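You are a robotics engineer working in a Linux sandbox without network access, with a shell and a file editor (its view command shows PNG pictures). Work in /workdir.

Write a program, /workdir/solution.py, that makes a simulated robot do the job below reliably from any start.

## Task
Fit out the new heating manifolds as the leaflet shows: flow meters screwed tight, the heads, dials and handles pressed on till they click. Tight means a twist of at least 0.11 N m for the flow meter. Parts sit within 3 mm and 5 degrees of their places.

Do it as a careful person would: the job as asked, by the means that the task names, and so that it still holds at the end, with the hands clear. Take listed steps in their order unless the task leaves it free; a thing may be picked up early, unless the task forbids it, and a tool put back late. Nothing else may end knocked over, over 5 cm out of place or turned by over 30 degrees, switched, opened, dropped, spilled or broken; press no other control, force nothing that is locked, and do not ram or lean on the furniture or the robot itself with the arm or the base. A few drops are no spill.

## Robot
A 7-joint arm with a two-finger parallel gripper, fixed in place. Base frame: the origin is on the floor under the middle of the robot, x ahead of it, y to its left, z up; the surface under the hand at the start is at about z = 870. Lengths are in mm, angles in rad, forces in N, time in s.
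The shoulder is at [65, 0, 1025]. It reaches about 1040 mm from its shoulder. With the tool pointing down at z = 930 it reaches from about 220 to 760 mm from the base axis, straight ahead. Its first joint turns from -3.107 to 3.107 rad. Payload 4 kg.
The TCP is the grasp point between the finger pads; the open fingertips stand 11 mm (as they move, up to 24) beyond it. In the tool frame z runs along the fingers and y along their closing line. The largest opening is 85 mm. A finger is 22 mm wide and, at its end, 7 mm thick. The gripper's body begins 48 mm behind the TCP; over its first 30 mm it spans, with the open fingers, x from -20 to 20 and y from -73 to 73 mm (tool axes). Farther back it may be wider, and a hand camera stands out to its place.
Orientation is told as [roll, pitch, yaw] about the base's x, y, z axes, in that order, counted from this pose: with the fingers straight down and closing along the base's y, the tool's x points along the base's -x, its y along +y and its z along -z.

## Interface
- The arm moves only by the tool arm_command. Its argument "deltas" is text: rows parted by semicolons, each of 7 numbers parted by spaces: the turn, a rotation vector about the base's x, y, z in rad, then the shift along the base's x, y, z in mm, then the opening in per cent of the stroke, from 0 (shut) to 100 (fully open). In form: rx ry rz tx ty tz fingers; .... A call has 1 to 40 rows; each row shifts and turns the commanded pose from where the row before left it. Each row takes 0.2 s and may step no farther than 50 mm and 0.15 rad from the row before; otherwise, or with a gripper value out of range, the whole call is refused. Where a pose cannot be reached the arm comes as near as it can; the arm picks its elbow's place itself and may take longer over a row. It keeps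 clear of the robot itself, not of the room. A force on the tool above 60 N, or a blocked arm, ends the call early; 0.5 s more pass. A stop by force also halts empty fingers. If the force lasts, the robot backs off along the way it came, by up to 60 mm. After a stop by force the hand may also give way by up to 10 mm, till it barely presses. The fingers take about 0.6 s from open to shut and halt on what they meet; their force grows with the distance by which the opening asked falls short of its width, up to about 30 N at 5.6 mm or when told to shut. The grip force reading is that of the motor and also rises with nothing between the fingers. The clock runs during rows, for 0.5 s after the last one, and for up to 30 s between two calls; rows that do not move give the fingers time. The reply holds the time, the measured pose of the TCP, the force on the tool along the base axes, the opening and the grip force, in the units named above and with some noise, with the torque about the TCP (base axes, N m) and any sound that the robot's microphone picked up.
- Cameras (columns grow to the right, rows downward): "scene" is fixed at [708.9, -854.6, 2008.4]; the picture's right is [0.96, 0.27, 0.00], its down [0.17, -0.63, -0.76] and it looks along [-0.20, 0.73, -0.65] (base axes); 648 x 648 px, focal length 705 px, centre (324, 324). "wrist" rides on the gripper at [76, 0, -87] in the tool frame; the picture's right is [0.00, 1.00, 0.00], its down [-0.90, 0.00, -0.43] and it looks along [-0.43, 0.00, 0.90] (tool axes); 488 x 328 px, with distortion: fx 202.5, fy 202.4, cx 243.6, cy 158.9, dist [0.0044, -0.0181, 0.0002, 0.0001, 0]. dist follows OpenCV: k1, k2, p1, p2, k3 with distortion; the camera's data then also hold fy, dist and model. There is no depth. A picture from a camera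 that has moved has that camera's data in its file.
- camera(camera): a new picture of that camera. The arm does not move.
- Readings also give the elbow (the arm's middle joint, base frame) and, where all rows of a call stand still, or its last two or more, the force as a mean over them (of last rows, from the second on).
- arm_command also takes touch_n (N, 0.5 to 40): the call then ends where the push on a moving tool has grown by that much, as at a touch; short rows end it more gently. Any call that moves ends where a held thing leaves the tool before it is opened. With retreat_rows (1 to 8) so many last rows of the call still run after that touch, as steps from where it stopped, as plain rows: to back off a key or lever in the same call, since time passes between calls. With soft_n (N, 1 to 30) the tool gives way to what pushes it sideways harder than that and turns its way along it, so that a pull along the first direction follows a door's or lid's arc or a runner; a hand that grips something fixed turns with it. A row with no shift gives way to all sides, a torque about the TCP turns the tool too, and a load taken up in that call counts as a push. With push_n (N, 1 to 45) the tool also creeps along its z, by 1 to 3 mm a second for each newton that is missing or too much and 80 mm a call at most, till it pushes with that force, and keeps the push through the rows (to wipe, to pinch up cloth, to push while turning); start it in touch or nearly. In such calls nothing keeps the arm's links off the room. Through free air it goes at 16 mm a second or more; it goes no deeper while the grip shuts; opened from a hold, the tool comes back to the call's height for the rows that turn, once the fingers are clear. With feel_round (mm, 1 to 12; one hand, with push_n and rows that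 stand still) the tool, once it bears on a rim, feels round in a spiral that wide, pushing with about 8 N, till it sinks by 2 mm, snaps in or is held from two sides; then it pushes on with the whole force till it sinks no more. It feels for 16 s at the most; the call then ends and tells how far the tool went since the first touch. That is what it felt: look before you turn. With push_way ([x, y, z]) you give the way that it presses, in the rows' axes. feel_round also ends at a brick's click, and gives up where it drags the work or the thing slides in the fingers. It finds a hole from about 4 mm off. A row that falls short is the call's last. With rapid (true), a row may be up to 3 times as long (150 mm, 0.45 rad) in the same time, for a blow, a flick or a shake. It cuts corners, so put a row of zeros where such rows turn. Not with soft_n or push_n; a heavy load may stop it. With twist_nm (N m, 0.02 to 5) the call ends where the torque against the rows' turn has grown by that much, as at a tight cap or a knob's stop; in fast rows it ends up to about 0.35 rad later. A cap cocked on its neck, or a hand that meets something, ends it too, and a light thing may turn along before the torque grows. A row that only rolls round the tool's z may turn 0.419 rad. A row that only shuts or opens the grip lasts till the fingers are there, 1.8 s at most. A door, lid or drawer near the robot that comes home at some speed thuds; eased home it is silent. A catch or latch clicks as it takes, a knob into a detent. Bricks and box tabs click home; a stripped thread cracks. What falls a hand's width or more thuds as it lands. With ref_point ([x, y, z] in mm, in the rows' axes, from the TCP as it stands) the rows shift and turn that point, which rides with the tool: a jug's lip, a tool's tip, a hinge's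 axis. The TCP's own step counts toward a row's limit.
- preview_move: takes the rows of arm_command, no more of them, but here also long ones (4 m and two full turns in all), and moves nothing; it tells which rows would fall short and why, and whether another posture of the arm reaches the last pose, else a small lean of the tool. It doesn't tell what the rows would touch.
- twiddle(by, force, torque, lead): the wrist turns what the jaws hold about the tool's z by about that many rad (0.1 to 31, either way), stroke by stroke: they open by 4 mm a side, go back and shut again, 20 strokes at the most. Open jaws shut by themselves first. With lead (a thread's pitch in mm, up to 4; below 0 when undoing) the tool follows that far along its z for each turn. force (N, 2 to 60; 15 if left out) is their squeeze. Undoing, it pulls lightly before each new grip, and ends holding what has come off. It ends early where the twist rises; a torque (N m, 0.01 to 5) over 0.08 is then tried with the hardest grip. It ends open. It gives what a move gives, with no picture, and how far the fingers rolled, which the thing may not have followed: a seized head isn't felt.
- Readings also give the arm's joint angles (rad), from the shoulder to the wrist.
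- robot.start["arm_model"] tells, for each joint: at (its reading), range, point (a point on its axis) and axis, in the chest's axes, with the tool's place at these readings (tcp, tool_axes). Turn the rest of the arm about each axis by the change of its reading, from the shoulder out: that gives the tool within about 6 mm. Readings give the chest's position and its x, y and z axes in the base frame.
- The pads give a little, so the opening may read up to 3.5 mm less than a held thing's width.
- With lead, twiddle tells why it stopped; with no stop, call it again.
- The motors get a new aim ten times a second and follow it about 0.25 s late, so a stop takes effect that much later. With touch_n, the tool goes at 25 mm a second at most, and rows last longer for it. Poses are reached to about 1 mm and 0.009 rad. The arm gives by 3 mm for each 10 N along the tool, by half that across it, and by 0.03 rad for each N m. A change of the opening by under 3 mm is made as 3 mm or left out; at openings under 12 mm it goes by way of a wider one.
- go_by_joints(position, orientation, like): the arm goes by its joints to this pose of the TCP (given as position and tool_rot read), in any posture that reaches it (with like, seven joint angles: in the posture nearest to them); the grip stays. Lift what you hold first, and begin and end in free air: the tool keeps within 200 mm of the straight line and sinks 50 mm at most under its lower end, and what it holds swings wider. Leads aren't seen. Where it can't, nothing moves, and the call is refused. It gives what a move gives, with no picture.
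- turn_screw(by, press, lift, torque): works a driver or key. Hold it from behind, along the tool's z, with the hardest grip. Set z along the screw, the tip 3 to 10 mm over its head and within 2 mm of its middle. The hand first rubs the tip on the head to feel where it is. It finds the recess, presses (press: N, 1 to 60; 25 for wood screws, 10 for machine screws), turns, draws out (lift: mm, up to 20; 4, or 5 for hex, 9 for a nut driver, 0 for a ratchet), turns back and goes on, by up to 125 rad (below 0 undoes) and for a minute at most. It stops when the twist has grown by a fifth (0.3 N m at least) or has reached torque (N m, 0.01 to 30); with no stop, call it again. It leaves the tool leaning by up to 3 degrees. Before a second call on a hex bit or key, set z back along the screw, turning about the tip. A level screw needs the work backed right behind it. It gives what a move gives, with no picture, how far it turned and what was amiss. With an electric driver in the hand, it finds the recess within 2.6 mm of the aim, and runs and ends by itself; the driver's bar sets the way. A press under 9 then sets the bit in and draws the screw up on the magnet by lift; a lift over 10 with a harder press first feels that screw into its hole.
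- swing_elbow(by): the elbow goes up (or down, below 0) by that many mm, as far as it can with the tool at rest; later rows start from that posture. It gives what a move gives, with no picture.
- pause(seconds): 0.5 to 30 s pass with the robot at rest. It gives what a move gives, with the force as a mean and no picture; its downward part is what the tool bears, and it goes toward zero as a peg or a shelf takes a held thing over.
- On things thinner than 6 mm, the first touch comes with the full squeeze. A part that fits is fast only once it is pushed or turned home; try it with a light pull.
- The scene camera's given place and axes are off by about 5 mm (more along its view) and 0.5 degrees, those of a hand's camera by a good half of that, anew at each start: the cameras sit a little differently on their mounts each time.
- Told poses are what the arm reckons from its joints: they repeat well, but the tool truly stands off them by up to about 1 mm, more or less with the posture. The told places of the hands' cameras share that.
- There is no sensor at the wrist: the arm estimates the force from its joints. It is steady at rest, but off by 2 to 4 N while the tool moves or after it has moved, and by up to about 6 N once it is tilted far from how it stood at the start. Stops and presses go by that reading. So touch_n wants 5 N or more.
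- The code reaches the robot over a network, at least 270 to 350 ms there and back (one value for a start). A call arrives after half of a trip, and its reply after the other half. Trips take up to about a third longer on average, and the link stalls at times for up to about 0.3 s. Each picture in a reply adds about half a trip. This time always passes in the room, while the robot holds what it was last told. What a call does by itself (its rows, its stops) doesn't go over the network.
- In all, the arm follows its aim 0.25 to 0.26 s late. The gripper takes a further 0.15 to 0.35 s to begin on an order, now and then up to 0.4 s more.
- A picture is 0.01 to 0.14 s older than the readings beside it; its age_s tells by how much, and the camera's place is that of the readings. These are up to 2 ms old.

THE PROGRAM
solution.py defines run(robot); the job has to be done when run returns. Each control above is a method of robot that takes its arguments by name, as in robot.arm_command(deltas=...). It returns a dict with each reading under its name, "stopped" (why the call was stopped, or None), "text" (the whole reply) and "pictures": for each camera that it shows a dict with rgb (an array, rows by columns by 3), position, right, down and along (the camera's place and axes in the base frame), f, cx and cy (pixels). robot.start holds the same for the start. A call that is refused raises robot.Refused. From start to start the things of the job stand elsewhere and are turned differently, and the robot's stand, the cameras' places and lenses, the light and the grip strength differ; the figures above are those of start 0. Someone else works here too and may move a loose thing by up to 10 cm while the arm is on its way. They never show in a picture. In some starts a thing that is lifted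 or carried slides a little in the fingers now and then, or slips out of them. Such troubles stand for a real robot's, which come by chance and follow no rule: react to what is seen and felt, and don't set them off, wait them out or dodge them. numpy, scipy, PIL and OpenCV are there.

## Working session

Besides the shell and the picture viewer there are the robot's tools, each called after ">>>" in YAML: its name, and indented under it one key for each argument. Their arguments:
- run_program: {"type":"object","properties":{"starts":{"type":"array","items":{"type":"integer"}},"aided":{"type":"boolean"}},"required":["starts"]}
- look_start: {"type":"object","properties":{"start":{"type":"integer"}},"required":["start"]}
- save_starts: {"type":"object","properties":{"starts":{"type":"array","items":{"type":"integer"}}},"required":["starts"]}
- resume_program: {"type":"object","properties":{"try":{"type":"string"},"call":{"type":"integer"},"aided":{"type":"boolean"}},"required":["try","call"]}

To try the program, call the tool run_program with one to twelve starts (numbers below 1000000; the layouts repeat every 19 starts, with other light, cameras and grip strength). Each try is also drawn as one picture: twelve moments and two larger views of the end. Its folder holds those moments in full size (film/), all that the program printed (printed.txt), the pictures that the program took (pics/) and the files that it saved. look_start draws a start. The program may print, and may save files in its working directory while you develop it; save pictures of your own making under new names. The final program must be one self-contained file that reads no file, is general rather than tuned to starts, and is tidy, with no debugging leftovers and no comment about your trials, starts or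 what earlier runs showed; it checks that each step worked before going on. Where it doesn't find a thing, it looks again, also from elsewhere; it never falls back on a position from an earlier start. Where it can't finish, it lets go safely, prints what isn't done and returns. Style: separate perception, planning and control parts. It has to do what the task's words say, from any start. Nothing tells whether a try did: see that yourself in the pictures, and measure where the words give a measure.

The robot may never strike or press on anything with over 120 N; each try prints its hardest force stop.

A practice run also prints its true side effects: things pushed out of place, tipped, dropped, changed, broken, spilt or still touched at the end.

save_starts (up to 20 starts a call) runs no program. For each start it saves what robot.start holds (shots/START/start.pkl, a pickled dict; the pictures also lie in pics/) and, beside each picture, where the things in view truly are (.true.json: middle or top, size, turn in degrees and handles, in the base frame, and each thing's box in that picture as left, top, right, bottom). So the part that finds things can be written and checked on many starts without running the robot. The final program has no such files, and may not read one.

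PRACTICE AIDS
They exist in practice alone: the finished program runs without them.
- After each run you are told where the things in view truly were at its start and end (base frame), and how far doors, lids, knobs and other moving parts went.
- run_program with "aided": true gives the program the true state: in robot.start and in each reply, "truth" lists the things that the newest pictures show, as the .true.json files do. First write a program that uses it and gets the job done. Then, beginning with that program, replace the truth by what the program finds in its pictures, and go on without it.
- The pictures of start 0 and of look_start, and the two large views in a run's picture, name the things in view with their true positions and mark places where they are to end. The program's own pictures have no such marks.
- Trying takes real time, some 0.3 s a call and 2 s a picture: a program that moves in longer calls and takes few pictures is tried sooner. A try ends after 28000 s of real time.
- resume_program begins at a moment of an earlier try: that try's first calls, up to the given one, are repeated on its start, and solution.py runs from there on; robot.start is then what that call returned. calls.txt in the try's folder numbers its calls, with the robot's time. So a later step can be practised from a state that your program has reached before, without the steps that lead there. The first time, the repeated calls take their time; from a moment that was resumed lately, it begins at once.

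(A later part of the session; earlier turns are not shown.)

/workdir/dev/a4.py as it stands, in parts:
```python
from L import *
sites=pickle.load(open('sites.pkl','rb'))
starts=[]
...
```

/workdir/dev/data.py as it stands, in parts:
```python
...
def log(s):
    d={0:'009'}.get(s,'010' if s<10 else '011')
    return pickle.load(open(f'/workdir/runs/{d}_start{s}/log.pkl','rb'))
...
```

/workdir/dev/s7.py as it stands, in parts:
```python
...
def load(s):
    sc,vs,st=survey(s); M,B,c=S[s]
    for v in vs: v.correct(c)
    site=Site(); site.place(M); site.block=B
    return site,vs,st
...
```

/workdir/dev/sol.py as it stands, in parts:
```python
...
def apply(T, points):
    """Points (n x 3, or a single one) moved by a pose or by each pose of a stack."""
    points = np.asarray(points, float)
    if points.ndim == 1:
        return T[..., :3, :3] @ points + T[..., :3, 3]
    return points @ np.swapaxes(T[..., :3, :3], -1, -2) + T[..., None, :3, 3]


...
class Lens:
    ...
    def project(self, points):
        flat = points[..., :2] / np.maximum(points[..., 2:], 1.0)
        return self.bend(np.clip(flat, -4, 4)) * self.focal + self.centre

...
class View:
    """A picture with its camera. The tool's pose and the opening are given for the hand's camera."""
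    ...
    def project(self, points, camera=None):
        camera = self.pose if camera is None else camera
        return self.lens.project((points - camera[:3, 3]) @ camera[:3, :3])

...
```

View /workdir/runs/033_start233/film.png

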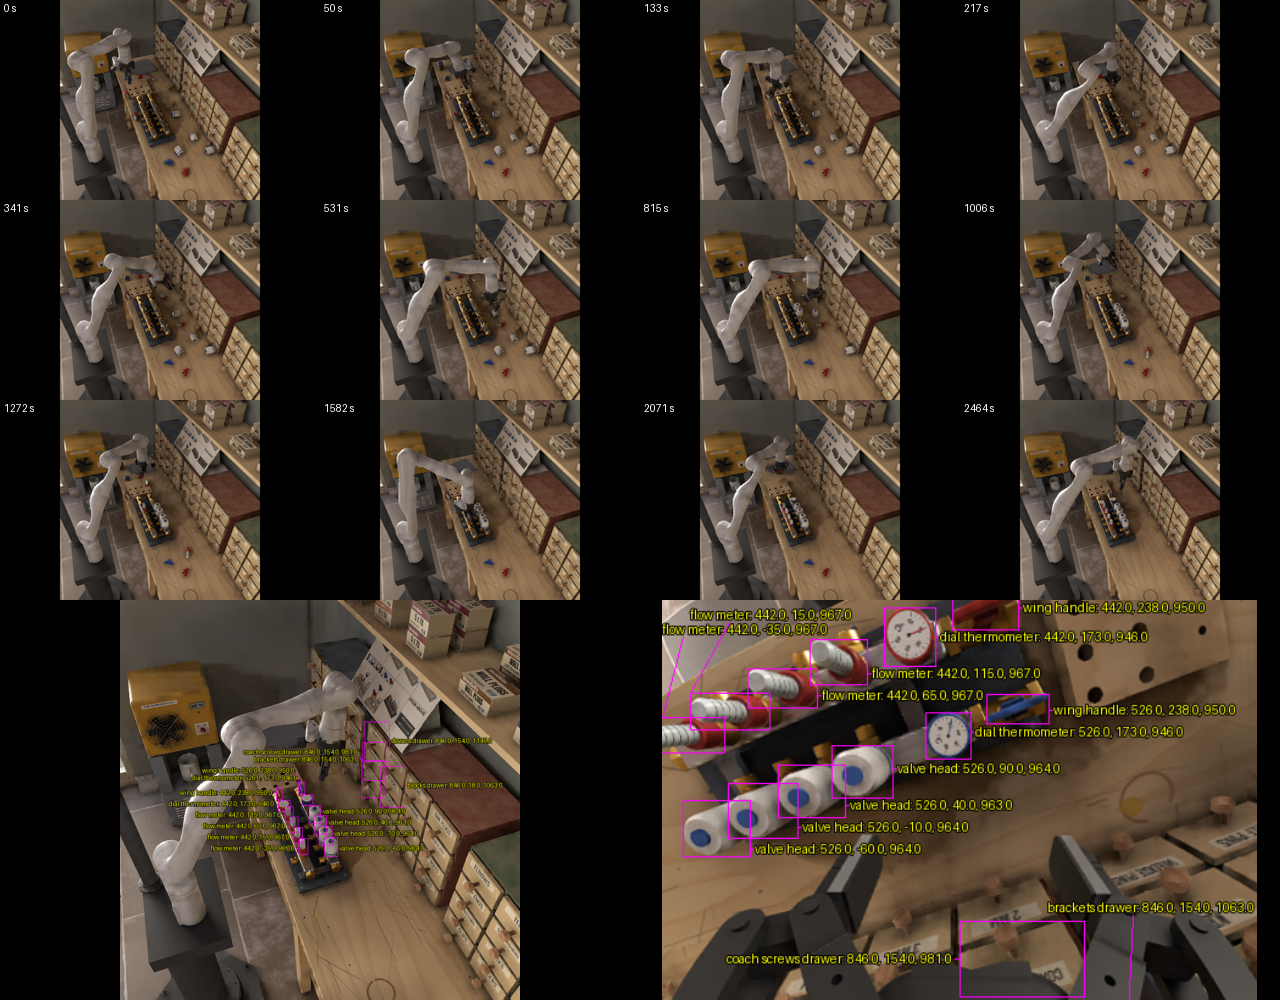

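View /workdir/dev/leaf0.png

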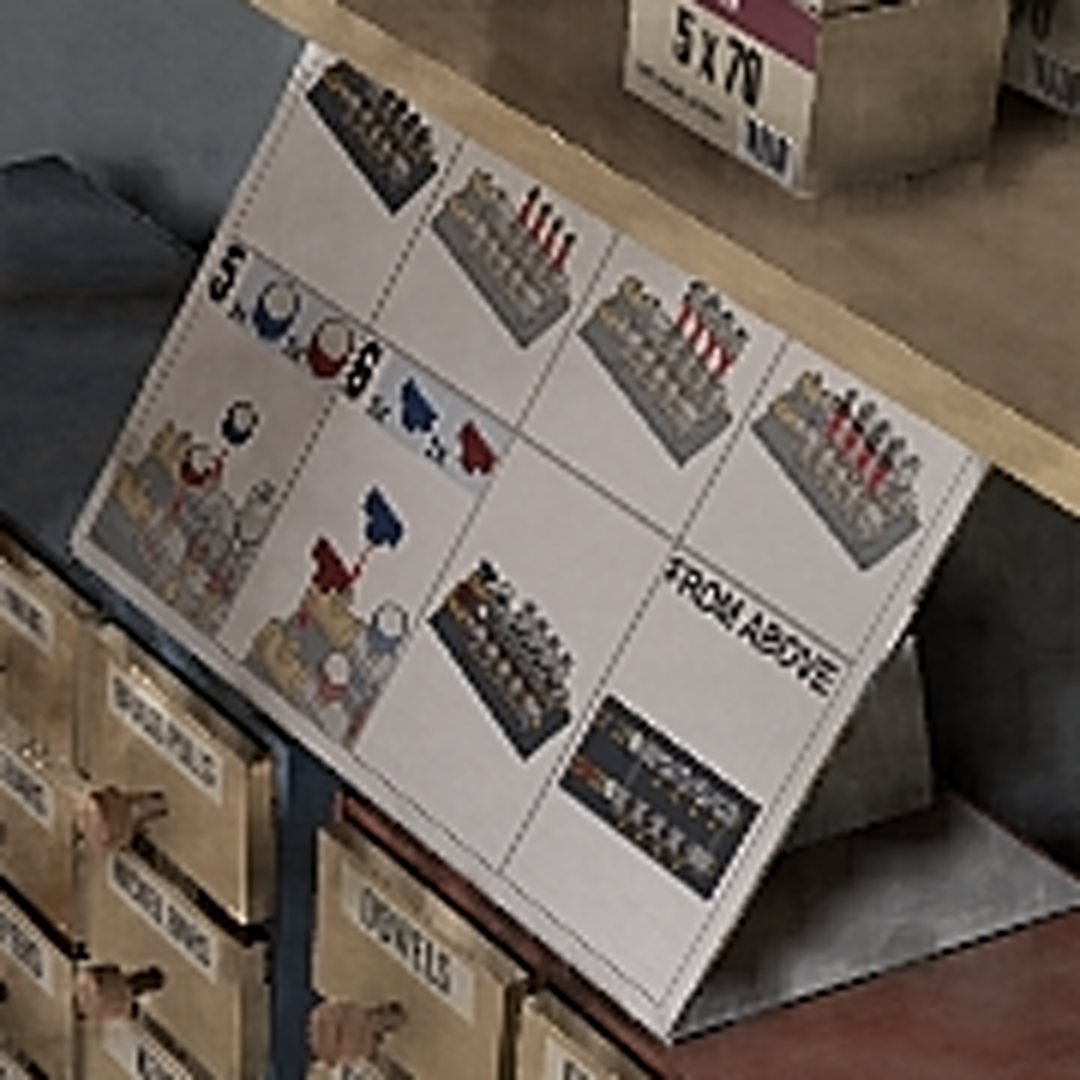

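```bash
cd /workdir/dev; cat src/c_view.py src/g_motion.py
```

```text
# =============================================================================
# Perception: pictures
# =============================================================================

def ramp(value, low, high):
    return np.clip((value - low) / (high - low), 0, 1)


def peak(before, at, after):
    """Where, from the middle one, the parabola through three values has its top."""
    return np.clip(0.5 * (after - before) / np.maximum(2 * at - before - after, 1e-9), -0.5, 0.5)


@dataclass(frozen=True)
class Lens:
    """Takes points in a camera's own frame to pixels, and pixels to rays."""
    focal: tuple
    centre: tuple
    distortion: tuple
    size: tuple

    def bend(self, flat):
        k1, k2, p1, p2, k3 = self.distortion
        x, y = flat[..., 0], flat[..., 1]
        r = np.minimum(x * x + y * y, 2.5)
        gain = 1 + r * (k1 + r * (k2 + r * k3))
        return np.stack([x * gain + 2 * p1 * x * y + p2 * (r + 2 * x * x),
                         y * gain + p1 * (r + 2 * y * y) + 2 * p2 * x * y], -1)

    def project(self, points):
        flat = points[..., :2] / np.maximum(points[..., 2:], 1.0)
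        return self.bend(np.clip(flat, -4, 4)) * self.focal + self.centre

    def rays(self, pixels):
        seen = (np.asarray(pixels, float) - self.centre) / self.focal
        flat = seen.copy()
        for _ in range(5):
            flat += seen - self.bend(flat)
        return unit(np.concatenate([flat, np.ones_like(flat[..., :1])], -1))


@lru_cache(maxsize=2)
def all_rays(lens):
    return lens.rays(np.dstack(np.meshgrid(*map(np.arange, lens.size[::-1]))))


# How much a pixel looks like a material (0 to 1), from its redness, yellowness and
# brightness against the wood. The last one serves to find holes.
LOOKS = {
    'red': lambda red, yellow, light: ramp(red - 0.5 * yellow, 0.3, 0.65),
    'blue': lambda red, yellow, light: ramp(-red - yellow, 0.58, 0.88),
    'white': lambda red, yellow, light: (
        ramp(-yellow - 0.5 * red, 0.08, 0.2) * ramp(-red - yellow, 0.75, 0.55) * ramp(red, 0.2, 0.05)
        * (ramp(light, -1.6, -1.1) + ramp(light, -0.9, -0.5)) / 2),
    'brass': lambda red, yellow, light: (
        ramp(yellow + 0.25 * np.minimum(light, 0.3), 0.11, 0.32) * ramp(red - 0.5 * yellow, 0.18, 0.05)),
    'dim brass': lambda red, yellow, light: ramp(yellow, -0.05, 0.2) * ramp(red - 0.5 * yellow, 0.25, 0.1),
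    'dark': lambda red, yellow, light: ramp(light, -0.5, -1.0) * ramp(yellow, 0.0, -0.15),
    'shade': lambda red, yellow, light: (
        ramp(light, -0.5, -0.9) * ramp(yellow, 0.0, -0.12) * ramp(red, 0.25, 0.1)
        * (0.6 + 0.4 * ramp(light, -1.9, -1.5))),
    'gloom': lambda red, yellow, light: 0.7 * ramp(light, -1.1, -1.6),
    'wood': lambda red, yellow, light: ramp(np.abs(yellow), 0.2, 0.1) * ramp(np.abs(red), 0.18, 0.1),
    'rosy': lambda red, yellow, light: np.clip(red - 0.3 * yellow, -0.01, 0.15) * (red < 0.35),
    'hollow': lambda red, yellow, light: ramp(
        cv2.medianBlur(np.uint8(light * 50 + 180), 31) / np.float32(50) - 3.6 - light, 0.3, 0.9),
    'light': lambda red, yellow, light: np.maximum(light, -1.2)}


class View:
    """A picture with its camera. The tool's pose and the opening are given for the hand's camera."""

    def __init__(self, picture, tool=None, opening=None, correction=np.eye(4)):
        self.rgb = np.asarray(picture['rgb'])
        axes = np.array([picture['right'], picture['down'], picture['along']], float).T
        self.told = pose(picture['position'], Rotation.from_matrix(axes).as_matrix())
        self.lens = Lens((picture['f'], picture.get('fy', picture['f'])), (picture['cx'], picture['cy']),
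                         tuple(picture.get('dist', np.zeros(5))), self.rgb.shape[:2])
        self.tool, self.opening = tool, opening
        self.layers = {}
        self.correct(correction)

    def correct(self, correction):
        """Allows for the way in which the camera really sits on its mount."""
        self.pose = self.told @ correction
        self.eye = self.pose[:3, 3]

    def project(self, points, camera=None):
        camera = self.pose if camera is None else camera
        return self.lens.project((points - camera[:3, 3]) @ camera[:3, :3])

    def rays(self, pixels):
        return self.lens.rays(pixels) @ self.pose[:3, :3].T

    def scale(self, points):
        """Pixels per mm at these points."""
        return self.lens.focal[0] / np.maximum((points - self.eye) @ self.pose[:3, 2], 1.0)

    @staticmethod
    def read(image, pixels):
        """Interpolated values of an image; zero outside of it."""
        flat = pixels.reshape(-1, 2).astype(np.float32)
        padded = np.pad(flat, ((0, -len(flat) % 512 if len(flat) else 512), (0, 0)))
        values = cv2.remap(image, padded.reshape(-1, 512, 2), None, cv2.INTER_LINEAR)
        values = values.reshape((-1,) + image.shape[2:])[:len(flat)]
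        return values.reshape(pixels.shape[:-1] + image.shape[2:])

    def render(self, solids):
        """For each pixel, the distance to and the number of the solid seen (-1 for none)."""
        size = self.lens.size
        depth, number = np.full(size, np.inf, np.float32), np.full(size, -1)
        for i, solid in enumerate(moved(solids, inverse(self.pose))):
            points = solid.outline()
            ahead = points[:, 2] > 5
            if ahead.any():
                pixels = self.lens.project(points) if ahead.all() else np.array([(0, 0), size[::-1]])
                left, top = np.maximum(pixels.min(0) - 2, 0).astype(int)
                right, bottom = np.maximum(pixels.max(0) + 3, 0).astype(int)
                window = np.s_[top:bottom, left:right]
                entry = solid.entry(np.zeros(3), all_rays(self.lens)[window])
                number[window][entry < depth[window]] = i
                depth[window] = np.minimum(depth[window], entry)
        return depth, number

    @cached_property
    def hand(self):
        """The solids of the hand that can get into the picture."""
        if self.tool is None:
            return []
        pads, linkage = finger_solids(self.opening)
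        return moved(pads + linkage + HAND_BODY[:2], self.tool)

    @cached_property
    def open_sight(self):
        """One where the hand leaves the view free."""
        sight = np.ones(self.lens.size, np.uint8)
        for solid in self.hand:
            hull = cv2.convexHull(np.round(self.project(solid.outline())).astype(np.int32))
            cv2.fillConvexPoly(sight, hull, 0)
        return cv2.erode(sight, np.ones((5, 5)), borderValue=0)

    @cached_property
    def smooth(self):
        return cv2.GaussianBlur(self.rgb.astype(np.float32), (0, 0), 0.6)

    def tints(self):
        """Redness, yellowness and brightness as log ratios, counted from those of the wood."""
        red, green, blue = np.log(self.smooth + 4).transpose(2, 0, 1)
        tints = np.stack([red - green, green - blue, red])
        wood = (np.abs(tints[0] - 0.28) < 0.2) & (np.abs(tints[1] - 0.38) < 0.22) & (red > 4)
        usual = np.median(tints[:, wood], 1) if wood.mean() > 0.03 else np.array([0.2, 0.3, 4.9])
        return tints - usual.astype(np.float32)[:, None, None]

    def layer(self, name):
        if name not in self.layers:
            if name == 'gleam':
                layer = np.log(np.clip(self.smooth[..., 0] - self.smooth[..., 2], 15, 110))
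            else:
                layer = LOOKS[name](*self.tints())
            self.layers[name] = layer.astype(np.float32)
        return self.layers[name]

    @cached_property
    def paints(self):
        tints = self.tints()
        shares = {paint: LOOKS[paint](*tints) for paint in PAINTS}
        shares['white'] = np.maximum(shares['white'], ramp(self.smooth.min(-1), 200, 225))
        return np.dstack(list(shares.values())).astype(np.float32)


def mosaic(views, name, points):
    """The mean of a layer at points in space, and in how many pictures each point is."""
    total, count = 0, 0.0
    for view in views:
        pixels = view.project(points)
        sight = view.read(view.open_sight, pixels)
        total, count = total + sight * view.read(view.layer(name), pixels), count + sight
    return (total / (count + 0.3)).astype(np.float32), count


# =============================================================================
# Planning: postures, routes and points of view
# =============================================================================

class Kinematics:
    """The arm's geometry, as told at the start."""

    SWIVELS = np.array([0, 0.2, -0.2, 0.45, -0.45, 0.75, -0.75])

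    def __init__(self, start):
        model = start['arm_model']
        chest = pose(start['chest position'], np.array(start['chest axes']).T)
        self.at = np.array(model['at'])
        self.points = apply(chest, model['point'])
        self.axes = unit(np.array(model['axis']) @ chest[:3, :3].T)
        tool_axes = Rotation.from_matrix(np.array(model['tool_axes']).T).as_matrix()
        self.tool = chest @ pose(model['tcp'], tool_axes)
        self.low, self.high = np.array(model['range']).T + [[0.07], [-0.07]]
        self.low[3], self.low[5] = 0.2, 0.2
        self.high[0] = 1.95     # the mast is in the way beyond
        self.shoulder = np.array([*self.points[0, :2], self.points[1, 2]])
        chain = np.vstack([self.points[[1, 3, 5]], self.tool[:3, 3]])
        self.upper, self.fore, self.hand = norm(np.diff(chain, axis=0))
        self.body = [post(130, 600, self.shoulder[2] + 70, at=self.shoulder[:2]), MAST]
        self.barred = []        # places of the elbow that the robot has lately refused

    def forward(self, joints):
        """The tool's pose, and a point on each joint's axis with that axis."""
        T = np.eye(4)
        points, axes = [], []
        for i, (point, axis) in enumerate(zip(self.points, self.axes)):
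            spin = rotation_by(np.multiply.outer(joints[..., i] - self.at[i], axis))
            T = T @ pose(point - spin @ point, spin)
            points.append(apply(T, point))
            axes.append(T[..., :3, :3] @ axis)
        return T @ self.tool, np.stack(points, -2), np.stack(axes, -2)

    def guesses(self, tools):
        """Nearly right postures for each pose, one for each swivel of the elbow."""
        tools = tools[..., None, :, :]
        reach = tools[..., :3, 3] - self.hand * tools[..., :3, 2] - self.shoulder
        length, along = norm(reach)[..., None], unit(reach)
        above = unit(Z - along * along[..., 2:])
        cosine = np.clip((self.upper ** 2 + length ** 2 - self.fore ** 2)
                         / (2 * self.upper * length), -1, 1)
        swivel = self.SWIVELS[:, None]
        upper = cosine * along + np.sqrt(1 - cosine ** 2) * (
            np.cos(swivel) * above + np.sin(swivel) * np.cross(along, above))
        sign = np.where(np.sum(upper[..., :2] * along[..., :2], -1) < 0, -1, 1)
        q1 = np.arctan2(sign * upper[..., 1], sign * upper[..., 0])
        q2 = sign * np.arccos(np.clip(upper[..., 2], -1, 1))
        axes = (turn(Z, q1) @ turn(Y, q2))[..., :3, :3]
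        fore = np.einsum('...ji,...j->...i', axes, unit(reach - self.upper * upper))
        q3, q4 = -np.arctan2(fore[..., 1], fore[..., 0]), np.arccos(np.clip(fore[..., 2], -1, 1))
        axes = axes @ (turn(Z, -q3) @ turn(Y, q4))[..., :3, :3]
        rest = np.swapaxes(axes, -1, -2) @ tools[..., :3, :3] * (-1, -1, 1)
        return np.stack([q1, q2, q3, q4, -np.arctan2(rest[..., 1, 2], rest[..., 0, 2]),
                         np.arccos(np.clip(rest[..., 2, 2], -1, 1)),
                         -np.arctan2(rest[..., 2, 1], -rest[..., 2, 0])], -1)

    def upper_arm(self, joints):
        lean = joints[..., 1:2]
        return self.upper * (heading(joints[..., 0]) * np.sin(lean) + Z * np.cos(lean))

    def bar(self, joints):
        """Keeps the elbow away, for a while, from where it is in this posture."""
        self.barred = self.barred[-2:] + [self.upper_arm(joints)]

    def elbow_room(self, joints):
        """Clearance of the upper arm from the mast, and of the elbow from where it is barred."""
        arm = self.upper_arm(joints)
        return np.min([norm(arm - barred) - 25 for barred in self.barred]
                      + [norm(self.shoulder + arm - MAST_HEAD) - 170]
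                      + [MAST.distance(self.shoulder + share * arm) - 55 for share in (0.6, 0.8, 1)], 0)

    def strain(self, joints):
        """How awkward a posture is; infinite beyond the limits."""
        room = np.minimum(joints - self.low, self.high - joints)
        room = np.concatenate([room, self.elbow_room(joints)[..., None] / 100], -1)
        cost = np.sum(np.maximum(0.3 - room, 0), -1) * 3
        cost = cost + 0.6 * np.abs(joints[..., 2]) + 0.15 * np.abs(joints[..., 4])
        return np.where((room.min(-1) < 0) | (np.abs(joints[..., 2]) > 1.5), np.inf, cost)

    def ease(self, tools):
        """The least strain with which each pose is reached."""
        return self.strain(self.guesses(tools)).min(-1)

    def solve(self, tools, joints):
        """Exact postures near the given ones; not a number where there is none."""
        joints = joints.copy()
        weights = np.array([1, 1, 0.3, 1, 1, 1, 1])
        for _ in range(12):
            now, points, axes = self.forward(joints)
            error = np.concatenate([(tools - now)[..., :3, 3] / 300, turn_between(now, tools)], -1)
            if np.abs(error).max() < 2e-4:
                break
            swings = np.cross(axes, now[..., None, :3, 3] - points) / 300
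            jacobian = np.concatenate([swings, axes], -1) * weights[:, None]
            square = np.swapaxes(jacobian, -1, -2) @ jacobian + 2e-4 * np.eye(6)
            step = (jacobian @ np.linalg.solve(square, error[..., None]))[..., 0] * weights
            joints += np.clip(step, -0.3, 0.3)
        return np.where(np.abs(error).max(-1, keepdims=True) < 1e-3, joints, np.nan)

    def follow(self, tools, near=None):
        """Postures with one swivel for a short run of poses, or None."""
        options = self.guesses(tools)
        cost = self.strain(options).max(0) + 2 * np.abs(np.diff(options, axis=0)).sum(0).max(-1)
        if near is not None:
            cost = cost + 0.1 * np.abs(options[0] - near).max(-1)
        for choice in np.argsort(cost)[:3]:
            if np.isfinite(cost[choice]):
                joints = self.solve(tools, options[:, choice])
                if np.all(np.isfinite(self.strain(joints))) \
                        and np.abs(joints - joints[0]).max() < 1.5:
                    return joints
        return None

    def limbs(self, joints):
        """Centres of balls of about 55 mm radius that cover the arm."""
        tool, points, _ = self.forward(joints)
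        elbow, wrist = points[..., 3, :], points[..., 5, :]
        runs = [np.linspace(points[..., 1, :], elbow, 6)[2:], np.linspace(elbow, wrist, 7)[1:],
                [apply(tool, (0, 0, -260))]]
        return np.moveaxis(np.concatenate(runs), 0, -2)


def safest_lanes(lanes, risks):
    """One pose from each stage, the first and last from the middle lane, with the least risk on the way."""
    numbers = np.arange(lanes.shape[1]) - lanes.shape[1] // 2
    totals, origins = np.where(numbers == 0, 0, np.inf), []
    for before, after, risk in zip(lanes, lanes[1:], zip(risks, risks[1:])):
        lengths = np.hypot(norm(after[:, None, :3, 3] - before[:, :3, 3]),
                           200 * norm(turn_between(before[0], after[0])))
        costs = totals + lengths * (risk[0] + risk[1][:, None])
        costs[np.abs(numbers[:, None] - numbers) > 3] = np.inf
        totals = costs.min(1)
        origins.append(costs.argmin(1))
    chosen = [len(numbers) // 2]
    for origin in reversed(origins):
        chosen.insert(0, origin[chosen[0]])
    return lanes[np.arange(len(lanes)), chosen]


class Router:
    """Finds ways through the free air above the work."""

    MARGIN = 18.0

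    def __init__(self, kinematics, site):
        self.kinematics, self.site = kinematics, site
        self.random = np.random.default_rng(0)

    def room(self, joints, points):
        """Clearance of the arm, and of these points that ride with the tool."""
        tool = self.kinematics.forward(joints)[0]
        limbs = clearance(self.site.furniture() + [MAST], self.kinematics.limbs(joints), 120.0) - 55
        return np.min([self.headroom(tool, points), limbs.min(-1),
                       self.kinematics.elbow_room(joints) + self.MARGIN], 0)

    def headroom(self, tools, points):
        solids = self.site.skyline() + self.kinematics.body
        return clearance(solids, apply(tools, points), 30.0).min(-1)

    def drawn_back(self, tools, points, margin):
        """These poses, drawn out from between the knobs."""
        bench = self.site.bench
        deep = apply(inverse(bench) @ tools, points)[..., 0].max(-1) + margin - BENCH_DEPTH
        return shifted(tools, -np.maximum(deep, 0)[..., None] * bench[:3, 0])

    def aloft(self, tool, points):
        """The pose above this one, and out from between the knobs, from which the arm may swing."""
        tools = shifted(self.drawn_back(tool, points, 6), np.outer(np.arange(0, 200, 10), Z))
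        roofs = [solid for solid in self.site.skyline() if solid.half[2] < 200]
        clear = clearance(roofs, apply(tools, points), 30.0).min(-1) > self.MARGIN + 2
        return tools[clear.argmax()] if clear.any() else tools[-1]

    def lanes(self, tools, postures):
        """Poses in stages from one pose to another, each stage with lanes to either side.

        The tool turns as it would if the joints went evenly from one posture to the other.
        """
        way, sweep = (tools[1] - tools[0])[:3, 3], postures[1] - postures[0]
        count = int(max(norm(way[:2]) / 20, np.abs(sweep).max() / 0.08)) + 2
        shares = np.pad(np.linspace(0, 1, count), 7, 'edge')[:, None]
        line = pose(tools[0][:3, 3] + shares * way,
                    self.kinematics.forward(postures[0] + shares * sweep)[0][:, :3, :3])
        inward, along = self.site.bench[:3, :2].T
        aside = inward if abs(way @ inward) < abs(way @ along) + 60 else along
        return shifted(line[:, None], np.outer(np.arange(-40, 41) * 7, aside))

    def low_way(self, tools, postures, points):
        """Poses that take a held part from above one pose to above another, or None.

        The way keeps low and away from the bench's edge, so that a part that slips is not lost.
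        """
        relief = Relief(self.site)
        lanes = self.drawn_back(self.lanes(tools, postures), np.vstack([points, WRIST]), 14)
        lanes[..., 2, 3] += self.MARGIN - relief.headroom(lanes, points)
        edge, _, height = np.moveaxis(apply(inverse(self.site.bench), lanes[..., :3, 3]), -1, 0)
        risks = 0.05 + np.exp(-edge / np.maximum(1.5 * height - 35, 30)) + height / 500
        way = safest_lanes(lanes, risks + np.minimum(self.kinematics.ease(lanes), 100) / 25)
        way = way[np.r_[True, np.abs(np.diff(way, axis=0)).max((1, 2)) > 1e-6]]
        legs = np.linspace(way[:-1], way[1:], 5)
        needs = (legs[..., 2, 3] + self.MARGIN - relief.headroom(legs, points)).max(0)
        heights = np.maximum(np.r_[tools[0][2, 3], needs], np.r_[needs, tools[1][2, 3]])
        way[:, 2, 3] = ndimage.grey_closing(heights, 5, mode='nearest')
        return way if np.all(np.isfinite(self.kinematics.ease(way))) else None

    def route(self, start, goal, points):
        """Postures between which the joints may turn evenly; none if no way is found."""
        ends = self.room(np.array([start, goal]), points)

        def free(a, b):
            path = np.linspace(a, b, int(np.abs(b - a).max() / 0.05) + 2)
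            slack = np.minimum(ends[0] - 3 + 60 * np.abs(path - start).max(1),
                               ends[1] - 3 + 60 * np.abs(path - goal).max(1))
            return np.all(self.room(path, points) >= np.minimum(self.MARGIN, slack))

        def grow(tree, via, choices):
            for branch in tree[:1] + sorted(tree[1:], key=lambda branch: norm(branch[-1] - via))[:choices]:
                if free(branch[-1], via):
                    tree.append(branch + [via])
                    return tree[-1]
            return None

        if free(start, goal):
            return [goal]
        heads, tails = [[start]], [[goal]]
        for choices, spread in ((0, 1), (3, 1), (3, 2), (3, 2), (3, 3)):
            for via in self.vias(start, goal, spread, points):
                head, tail = grow(heads, via, choices), grow(tails, via, choices)
                if head and tail:
                    return head[1:] + tail[-2::-1]
        return []

    def vias(self, start, goal, spread, points, count=240):
        """Free postures drawn from round the straight way, the least roundabout first."""
        spreads = np.outer(np.linspace(0.1, spread, count), (0.3, 0.6, 0.3, 0.7, 0.8, 0.7, 1))
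        vias = start + np.outer(self.random.uniform(0, 1, count), goal - start)
        vias += spreads * self.random.normal(size=(count, 7))
        vias = np.clip(vias, self.kinematics.low, self.kinematics.high)
        vias = vias[self.room(vias, points) > self.MARGIN + 5]
        places = self.kinematics.forward(np.vstack([start, goal, vias]))[0][:, :3, 3]
        cost = norm(vias - start) + norm(vias - goal)
        cost += (norm(places[2:] - places[0]) + norm(places[2:] - places[1])) / 150
        cost += np.maximum(-apply(inverse(self.site.bench), places[2:])[:, 0], 0) / 30
        return vias[np.argsort(cost)[:60]]

    def outlooks(self, target, distance, joints, points, side=Z, upward=None, blockers=()):
        """Postures from which the hand's camera sees the target, the best first.

        `side` is where the camera had best stand as seen from the target, and
        `upward` the way in which the top of the picture had best point.
        """
        sides = np.vstack([Z] + [Z * np.cos(lean) + heading(circle(12)) * np.sin(lean)
                                 for lean in (0.22, 0.45, 0.7, 0.95)])
        around = target + np.vstack([heading(circle(6)) * 12, Z * 5])
        shut = np.array([hidden(blockers, target + distance * s, around).mean() for s in sides])
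        cameras, costs = [], []
        for further, aim in itertools.product((1, 1.25, 1.6), (0, 0.25, 0.5, -0.3)):
            base = pose(target + sides * distance * further, frame(-sides, X + 0.01 * Y))
            cameras.append(base[:, None] @ turn(Z, circle(16)) @ turn(X, -aim))
            cost = 2.5 * angle_between(sides, side) + 6 * shut + 3 * (further - 1)
            costs.append(np.repeat(cost + 0.5 * abs(aim - 0.15), 16))
        cameras, cost = np.reshape(cameras, (-1, 4, 4)), np.concatenate(costs)
        if upward is not None:
            cost += angle_between(-cameras[:, :3, 1], upward)
        tools = cameras @ inverse(CAMERA_MOUNT)
        options = self.kinematics.guesses(tools)
        efforts = 0.5 * self.kinematics.strain(options) + 0.25 * np.abs(options - joints).max(-1)
        cost += efforts.min(1)
        order = np.argsort(cost)[:np.isfinite(cost).sum()]
        for batch in np.array_split(order, len(order) // 40 + 1):
            batch = batch[self.headroom(tools[batch], points) > self.MARGIN]
            for index in batch:
                posture = self.kinematics.solve(tools[index], options[index, efforts[index].argmin()])
                if np.isfinite(self.kinematics.strain(posture) + posture.sum()) \
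                        and self.room(posture, points) > self.MARGIN:
                    yield posture
```

```bash
cd /workdir/dev; cat src/j_arm.py; cat build.py; cat rec.py
```

```text
# =============================================================================
# Control: the arm
# =============================================================================

class Trouble(Exception):
    """A step did not work out; the job may go on in another way."""


class Refusal(Trouble):
    """The robot did not take an order."""


class Slip(Trouble):
    """The held part has left the fingers."""


class Miss(Trouble):
    """The held part did not go on its seat."""


FINGERS_DOWN = np.diag([-1.0, 1.0, -1.0])


class Arm:
    """The robot's controls, with its latest readings."""

    def __init__(self, robot):
        self.robot = robot
        self.reading = robot.start
        self.asked = STROKE
        self.correction = np.eye(4)
        self.holding = False
        self.sounds = ''

    @property
    def tool(self):
        axes = Rotation.from_euler('xyz', self.reading['tool_rot']).as_matrix() @ FINGERS_DOWN
        return pose(self.reading['position'], axes)

    @property
    def joints(self):
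        return np.array(self.reading['joint angles'], float)

    @property
    def opening(self):
        return float(np.clip(self.reading['grip_width'], 0, STROKE))

    @property
    def force(self):
        return np.array(self.reading['ft_force'], float)

    @property
    def clicked(self):
        """Whether a catch has been heard to take, and not to let go again."""
        return max(self.sounds.rfind('snap'), self.sounds.rfind('click')) > self.sounds.rfind('pop')

    @property
    def stopped(self):
        return self.reading['stopped'] or ''

    def send(self, control, **arguments):
        try:
            self.reading = getattr(self.robot, control)(**arguments)
        except self.robot.Refused as refusal:
            raise Refusal(f'{control} was refused: {refusal}') from refusal
        self.sounds += str(self.reading.get('heard') or '')
        if self.holding and ('left the tool' in self.stopped or self.opening < 3):
            self.holding = False
            raise Slip('the part slipped out of the fingers')

    def rows(self, steps, **options):
        """Runs rows of (turn, shift) with the opening last asked."""
        text = ';'.join(' '.join(f'{value:.5f}' for value in (*step, self.asked / STROKE * 100))
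                        for step in steps)
        self.send('arm_command', deltas=text, **options)

    def glide(self, *goals, step=30.0, **options):
        """Takes the tool in straight lines through these poses, by at most `step` for each row."""
        steps = []
        for a, b in zip((self.tool, *goals), goals):
            change = np.r_[turn_between(a, b), (b - a)[:3, 3]]
            count = int(np.ceil(max(norm(change[:3]) / 0.1, norm(change[3:]) / step, 1)))
            steps += [change / count] * count
        for first in range(0, len(steps), 40):
            self.rows(steps[first:first + 40], **options)
            if self.stopped:
                break

    def reach(self, *goals):
        """Glides through these poses. Tells whether the tool got to the last one."""
        self.glide(*goals)
        return (not self.stopped and norm((self.tool - goals[-1])[:3, 3]) < 6
                and norm(turn_between(self.tool, goals[-1])) < 0.05)

    def shift(self, offset, **options):
        self.glide(shifted(self.tool, offset), **options)

    def hold(self, count, **options):
        self.rows([np.zeros(6)] * count, **options)

    def set_opening(self, opening):
        self.asked = float(np.clip(opening, 0, STROKE))
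        self.hold(2)

    def swing(self, tool, joints):
        """Takes the arm by its joints to a posture, in which the tool has this pose."""
        angles = Rotation.from_matrix(tool[:3, :3] @ FINGERS_DOWN).as_euler('xyz')
        self.send('go_by_joints', position=tool[:3, 3].tolist(), orientation=angles.tolist(),
                  like=joints.tolist())

    def look(self):
        picture = self.robot.camera(camera='wrist')['pictures']['wrist']
        return View(picture, self.tool, self.opening, self.correction)

    def look_from_afar(self):
        return View(self.robot.camera(camera='scene')['pictures']['scene'])


class Pilot:
    """Takes the arm through free air."""

    def __init__(self, arm, router):
        self.arm, self.router, self.kinematics = arm, router, router.kinematics
        self.cargo = None

    @property
    def points(self):
        """What rides with the tool."""
        return hand_points(self.arm.asked, True)[0] if self.cargo is None else self.cargo

    def rise(self):
        goal = self.router.aloft(self.arm.tool, self.points)
        if norm((goal - self.arm.tool)[:3, 3]) > 1:
            self.arm.glide(goal)

    def travel(self, posture):
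        """Takes the arm to a posture. Where the robot refuses a way, it tries another in shorter strides."""
        for stride in (1.1, 0.6, 0.35):
            self.rise()
            route = self.router.route(self.arm.joints, posture, self.points)
            if not route:
                raise Trouble('no way through the air')
            with suppress(Refusal):
                for goal in route:
                    self.swing(goal, stride)
                return
        self.kinematics.bar(posture)
        raise Trouble('every way through the air was refused')

    def swing(self, goal, stride):
        start = self.arm.joints
        count = int(np.abs(goal - start).max() / stride) + 1
        for joints in np.linspace(start, goal, count + 1)[1:]:
            self.arm.swing(self.kinematics.forward(joints)[0], joints)
            if self.arm.stopped:
                raise Trouble(f'the arm was stopped: {self.arm.stopped}')

    def approach(self, posture, path, opening=None):
        """Goes to the head of a path, and along it to the pose close by its end."""
        if opening is not None:
            self.arm.set_opening(opening)
        self.travel(posture)
        if not self.arm.reach(path[0], path[1]):
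            raise Trouble('the hand did not get there')

    def ferry(self, posture, path):
        """Like `approach`, with a part in the fingers: low over the bench, if there is such a way."""
        arm = self.arm
        way = self.router.low_way((arm.tool, path[1]), (arm.joints, posture), self.points)
        if way is None or not (arm.reach(way[0]) and arm.reach(*way) and arm.reach(path[1])):
            self.approach(posture, path)

    def view(self, target, distance, side=Z, upward=None, blockers=()):
        """Takes a picture of a point, or returns None if there is no place to take it from."""
        self.rise()
        postures = self.router.outlooks(target, distance, self.arm.joints, self.points, side, upward, blockers)
        for posture in itertools.islice(postures, 0, 20, 4):
            try:
                self.travel(posture)
                return self.arm.look()
            except Trouble:
                continue
        return None
import glob,sys
def source(upto='z'):
    return ''.join(open(f).read() for f in sorted(glob.glob('/workdir/dev/src/*.py')) if f.split('/')[-1][0]<=upto)
if __name__=='__main__':
    s=source()
    open('/workdir/dev/sol.py','w').write(s)
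    for extra in sys.argv[1:]: s+='\n\n'+open(extra).read()
    open('/workdir/solution.py','w').write(s)
import pickle, time, traceback, os
class Rec:
    """Logs every call to log.pkl (a stream of pickles)."""
    def __init__(s, robot):
        s.r = robot; s.start = robot.start; s.Refused = robot.Refused; s.f = open('log.pkl', 'wb'); s.n = 0; s.t = 0; s.truth = []
        s.put(('start', {}, robot.start))
    def put(s, item): pickle.dump(item, s.f); s.f.flush()
    def __getattr__(s, name):
        def f(**kw):
            s.n += 1
            try: r = getattr(s.r, name)(**kw)
            except s.Refused as e:
                s.put((name, kw, 'refused ' + str(e))); raise
            s.t = r.get('time', s.t)
            if name == 'camera': s.truth = r.get('truth') or []
            s.put((name, kw, {k: v for k, v in r.items() if k not in ('pictures', 'truth') or name == 'camera'})); return r
        return f
def site_state(site):
    return dict(M=site.manifold, bench=site.bench, block=site.block, clutter=[(c.pose, c.half) for c in site.clutter], bare=site.bare, knobs=[(c.pose, c.half) for c in site.knobs],
                parts=[(p.kind.name, p.pose, p.merit, p.fitted) for p in site.parts], seats=[site.parts.index(s.part) if s.part in site.parts else None for s in site.seats])
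def instrument(job, robot):
    out = open('trace.txt', 'w')
    def say(*a): print(robot.n, '%.0fs' % robot.t, *a, file=out, flush=True)
    def inM(p): return apply(inverse(job.site.manifold), p).round().astype(int).tolist()
    def nm(k): return k.name.replace('valve ', '').replace('flow ', '')
    def where(p): return '%s%s t%.0f m%.2f' % (nm(p.kind), str(inM(p.middle)).replace(' ', ''), np.degrees(p.tilt), p.merit)
    def terr(kind, T, R=np.eye(3)):
        z = kind.hull[:, 2]; c = apply(T, Z * (z.min() + z.max()) / 2); w = kind.name.split()[-1]
        ts = [t for t in robot.truth if 'centre' in t and (w in t['name'] or (w == 'dial' and 'thermo' in t['name']))]
        if not ts: return ''
        t = min(ts, key=lambda t: norm(c - t['centre']))
        return 'TRUE%s t%s' % (str(((t['centre'] - c) @ R).round(1).tolist()).replace(' ', ''), t.get('tilt'))
    def wrap_(obj, name, before=None, after=None, loud=False):
        f = getattr(obj, name)
        def g(*a, **k):
            if before: before(*a, **k)
            t = time.process_time()
            try: r = f(*a, **k)
            except Trouble as e:
                if loud: say('  TROUBLE in', name, type(e).__name__, e, 'at', inM(job.arm.tool[:3, 3]) if job.site.manifold is not None else '', [f.name for f in traceback.extract_tb(e.__traceback__) if f.name != "g"][1:3])
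                raise
            if after: after(r, time.process_time() - t, *a, **k)
            return r
        setattr(obj, name, g)
    def snap(tag, **k): robot.put(('site', dict(tag=tag, **k), dict(site_state(job.site), correction=job.arm.correction)))
    def picked(k, t, part, seat, *a):
        if any(f.name == 'shove' for f in traceback.extract_stack()): return
        snap('pick', part=job.site.parts.index(part), seat=seat and job.site.seats.index(seat))
        say('plan', where(part), terr(part.kind, part.pose), 'NONE' if k is None else ('ROUGH%.1f ' % k.grip.cost) * k.grip.rough + 'c%.1f w%.0f/%d sl%.0f lean%.0f -> %s%.0f %s' % (k.cost, k.grip.width, k.opening, np.degrees(k.grip.slant), np.degrees(angle_between(k.path[2][:3, 2], -Z)), k.landing.manner, np.degrees(angle_between(k.landing.pose[:3, 2], Z)), inM(k.landing.pose[:3, 3])[:2]), '%.1fs' % t)
    wrap_(job.planner, 'pick', after=picked)
    wrap_(job.lookout, 'set_up', after=lambda r, t: (snap('setup'), say('setup %.0fs' % t, (inverse(job.site.manifold) @ job.site.bench)[:2, 3].round(1), 'clutter', [inM(c.pose[:3, 3])[:2] for c in job.site.clutter], len(job.site.bare), 'missing', [k.name for k in job.site.missing()], len(job.site.parts), '; '.join(where(p) for p in job.site.parts if p.merit < 0.55))), loud=True)
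    wrap_(job.lookout, 'search', before=lambda *a: snap('search'), after=lambda r, t, k: say('SEARCH', k.name, '; '.join(where(p) for p in job.site.loose if p.kind is k)))
    wrap_(job.lookout, 'look_round', before=lambda *a: snap('round'), after=lambda r, t, p, k: say('  ROUND', k.name, 'LOST' if k in job.site.missing() else '', '; '.join(where(p) for p in job.site.loose if p.kind is k)))
    wrap_(job.lookout, 'inspect', before=lambda p: snap('inspect', part=job.site.parts.index(p)))
    wrap_(job.planner, 'has_caught', after=lambda r, t, p, g, tool, o: say('  caught' if r else '  NOCATCH', terr(p.kind, p.pose, tool[:3, :3]), 'w%.1f' % o))
    wrap_(job.hand, 'grasp', after=lambda r, t, *a: r or say('  NOGRASP'))
    wrap_(job.planner, 'adjusted', after=lambda r, t, *a: r or say('  NOADJUST'))
    wrap_(job, 'trawl', before=lambda p, s: say('TRAWL', job.site.seats.index(s)), loud=True)
    wrap_(job.planner, 'blind_pick', after=lambda r, t, *a: r or say('  blind NONE'))
    wrap_(job.hand, 'lower', after=lambda r, t, *a: say('  lowered %.1f' % r, job.arm.sounds))
    wrap_(job.hand, 'feel_in', after=lambda r, t, *a: say('  FELT', job.arm.stopped[16:50], job.arm.sounds))
    for name in ('press_on', 'screw_in'):
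        wrap_(job.hand, name, after=lambda r, t, tool, *a, name=name: say('  ' + name, r, '%.1f' % job.hand.short_of(tool), job.arm.sounds, job.arm.reading.get('fingers rolled', '')))
    wrap_(job.hand, 'press_home', before=lambda p: say('  THUMB'), after=lambda *a: say('  thumbed', job.arm.sounds), loud=True)
    wrap_(job.planner, 'shove', after=lambda r, t, p, l: say('  SHOVE', r and (r.shift @ job.site.manifold[:3, :3]).round(), '%.1fs' % t))
    wrap_(job.hand, 'put_aside', before=lambda: say('  PUT ASIDE'), loud=True)
    wrap_(job.hand, 'replan', after=lambda r, t, *a: say('  REPLAN', r.manner, inM(r.pose[:3, 3])))
    wrap_(job, 'advance', loud=True)
    wrap_(job.pilot.router, 'low_way', after=lambda r, t, *a: r is None and say('  NOLOW'))
    wrap_(job.arm, 'reach', after=lambda r, t, *g: r or say('  SHORT', len(g), job.arm.stopped[:90], '%.1f %.2f' % (norm((job.arm.tool - g[-1])[:3, 3]), norm(turn_between(job.arm.tool, g[-1]))), job.arm.joints.round(2).tolist()))
    fih, sc = fit_in_hand, seated
    def fit_in_hand_(kind, T, view, *a):
        S = fih(kind, T, view, *a); R = view.tool[:3, :3]
        robot.put(('inhand', dict(kind=kind.name), dict(T=T, S=S, correction=job.arm.correction)))
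        say('  inhand', 'same' if S is T else 'MOVED %s %s' % ((apply(S - T, kind.pivot) @ R).round(1), np.degrees(turn_between(T, S) @ R).round(0)), terr(kind, T, R)); return S
    def seat_check_(seat, views, site):
        snap('seat', seat=site.seats.index(seat), views=len(views)); r = sc(seat, views, site)
        say('  seat', site.seats.index(seat), r, terr(seat.kind, seat.pose)); return r
    globals().update(fit_in_hand=fit_in_hand_, seated=seat_check_)
    return say
_run, _Job = run, Job
def run(robot):
    robot = Rec(robot); job = _Job(robot); say = instrument(job, robot)
    globals()['Job'] = lambda robot: job
    try: _run(robot)
    except Exception:
        say('CRASH', traceback.format_exc()); raise
    say('END cpu %.0f' % time.process_time(), job.undone())
```

```bash
cd /workdir/dev; export OMP_NUM_THREADS=1; cat > y5.py <<'E'
from L import *
S=pickle.load(open('sites.pkl','rb'))
ims=[]
for s in range(19):
    L=log(s); v=View(L[0][2]['pictures']['scene']); M=S[s][0]
    c=v.project(apply(M,(330,120,390)))
    h=62; sc=2.5
    A=np.array([[sc,0,sc*(h-c[0])],[0,sc,sc*(h-c[1])]])
    im=cv2.warpAffine(np.ascontiguousarray(v.rgb[...,::-1]),A,(int(2*h*sc),int(2*h*sc)),flags=cv2.INTER_CUBIC)
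    im=np.uint8(np.clip(im*(220/np.percentile(im,97)),0,255)); cv2.putText(im,str(s),(3,18),0,0.6,(0,255,0),2); ims.append(im)
ims.append(ims[0]*0)
cv2.imwrite('a.png',np.vstack([np.hstack(ims[i:i+5]) for i in range(0,20,5)]))
E
python y5.py
```

```text
(no output)
```

View /workdir/dev/a.png

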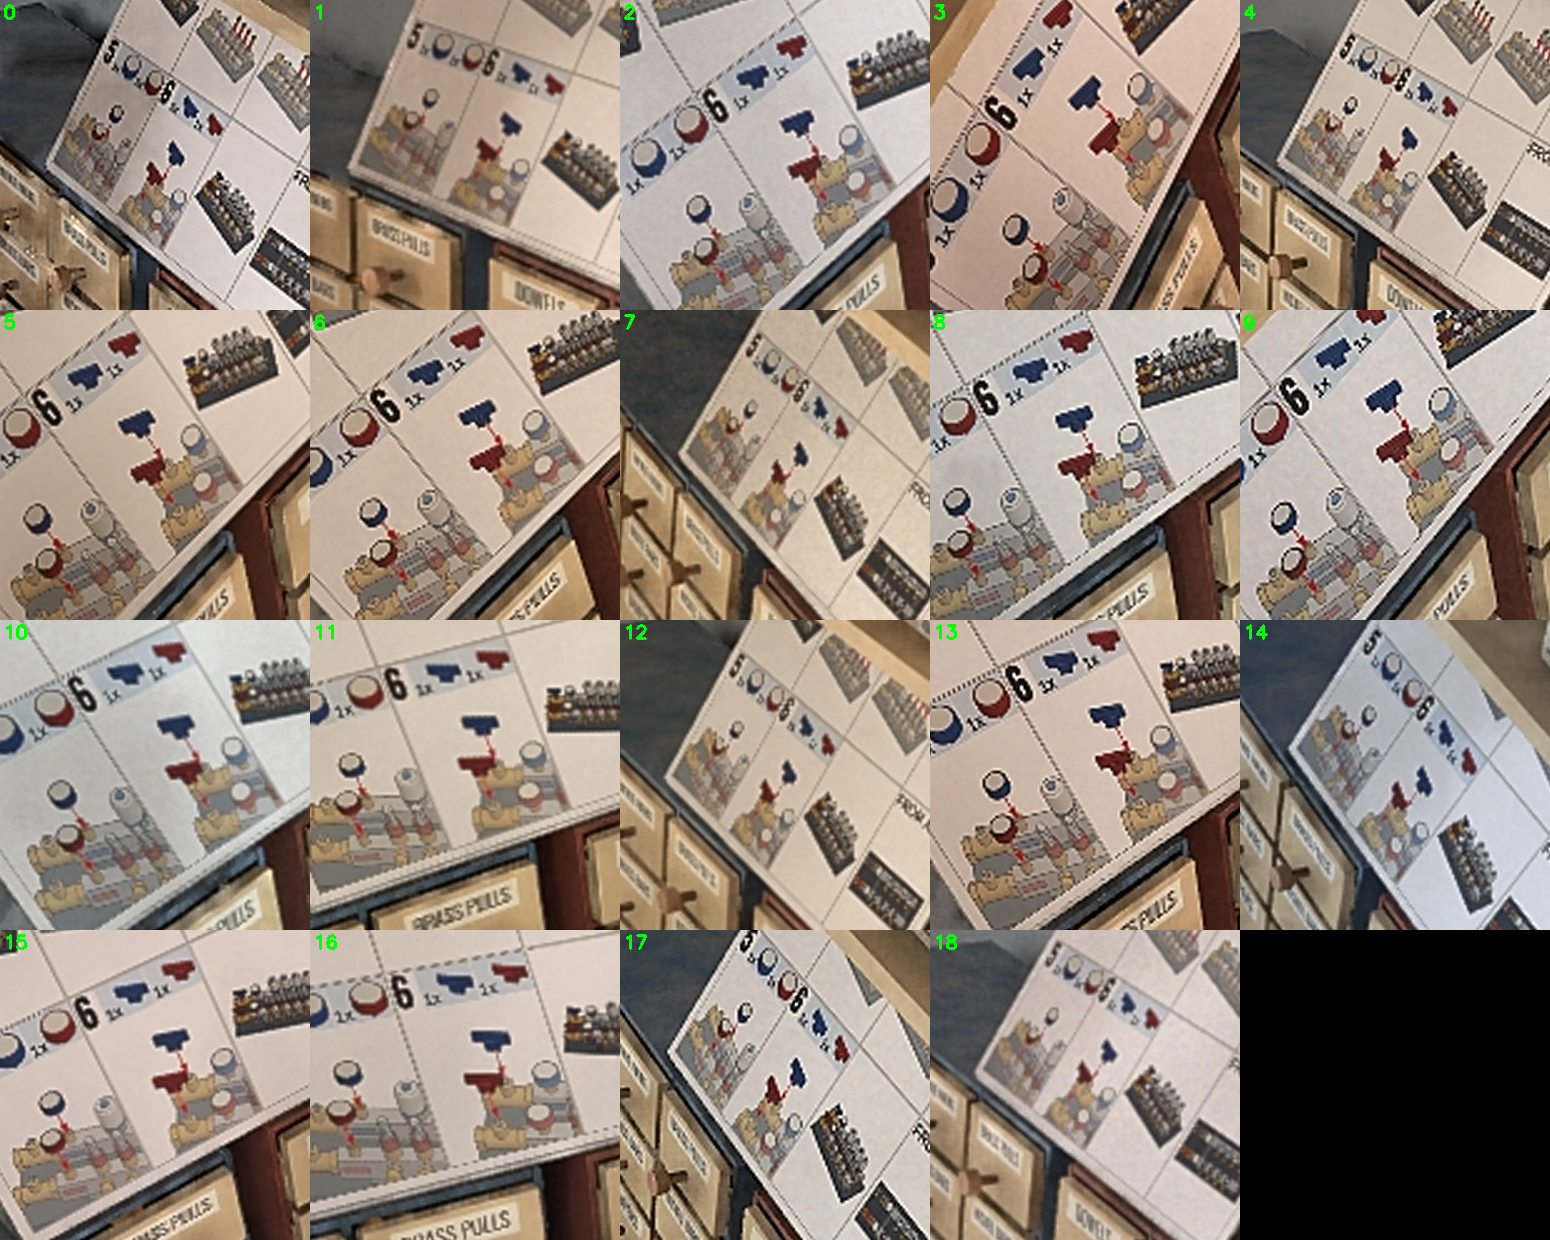

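```bash
cd /workdir; awk '$1>=360 && $1<=445' runs/033_start231/trace.txt | cut -c1-200; awk '$1>=570 && $1<=600' runs/033_start230/trace.txt | cut -c1-200;  awk '$1>=135 && $1<=170' runs/033_start236/trace.txt | cut -c1-200
```

```text
360 788s   inhand same 
362 794s   lowered 6.3 
364 797s   press_on True -1.5 snap 
367 801s   seat 6 True 
371 808s plan head[-5,-607,19] t90 m0.89  c11.5 w40/56 sl90 lean0 -> flat90 [152, -378] 2.0s
379 828s   caught  w40.0
380 830s   TROUBLE in advance Slip the part slipped out of the fingers at [-5, -608, 70] ['take', 'grasp']
387 847s   TROUBLE in advance Trouble the valve head is not where it was at [145, 388, 125] []
398 886s   ROUND valve head LOST 
433 982s SEARCH valve head head[-3,-583,19] t90 m0.81
435 990s plan head[-3,-583,19] t90 m0.86  c9.1 w40/49 sl75 lean25 -> flat0 [140, -400] 2.0s
443 1008s   caught  w39.2
570 1636s   screw_in True 0.1  3.456
572 1637s   seat 11 True 
576 1645s plan blue dial[-86,400,24] t0 m0.98  c0.2 w40/56 sl0 lean0 -> fit0 [42, 0] 0.5s
582 1661s   TROUBLE in advance Trouble the blue dial is not where it was at [-85, 400, 86] ['take']
588 1670s plan blue dial[-97,437,8] t180 m0.97  c13.9 w40/56 sl135 lean45 -> flat90 [68, -441] 0.6s
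596 1688s   caught  w39.7
140 325s plan insert[149,66,20] t0 m0.97  c1.1 w22/38 sl0 lean0 -> fit0 [42, -83] 0.5s
147 344s   TROUBLE in advance Trouble the valve insert is not where it was at [149, 66, 87] ['take']
150 350s plan insert[165,116,20] t0 m0.99  c1.1 w22/38 sl0 lean0 -> fit0 [42, -83] 0.3s
161 376s   caught  w22.0
168 397s   lowered -0.2 
```

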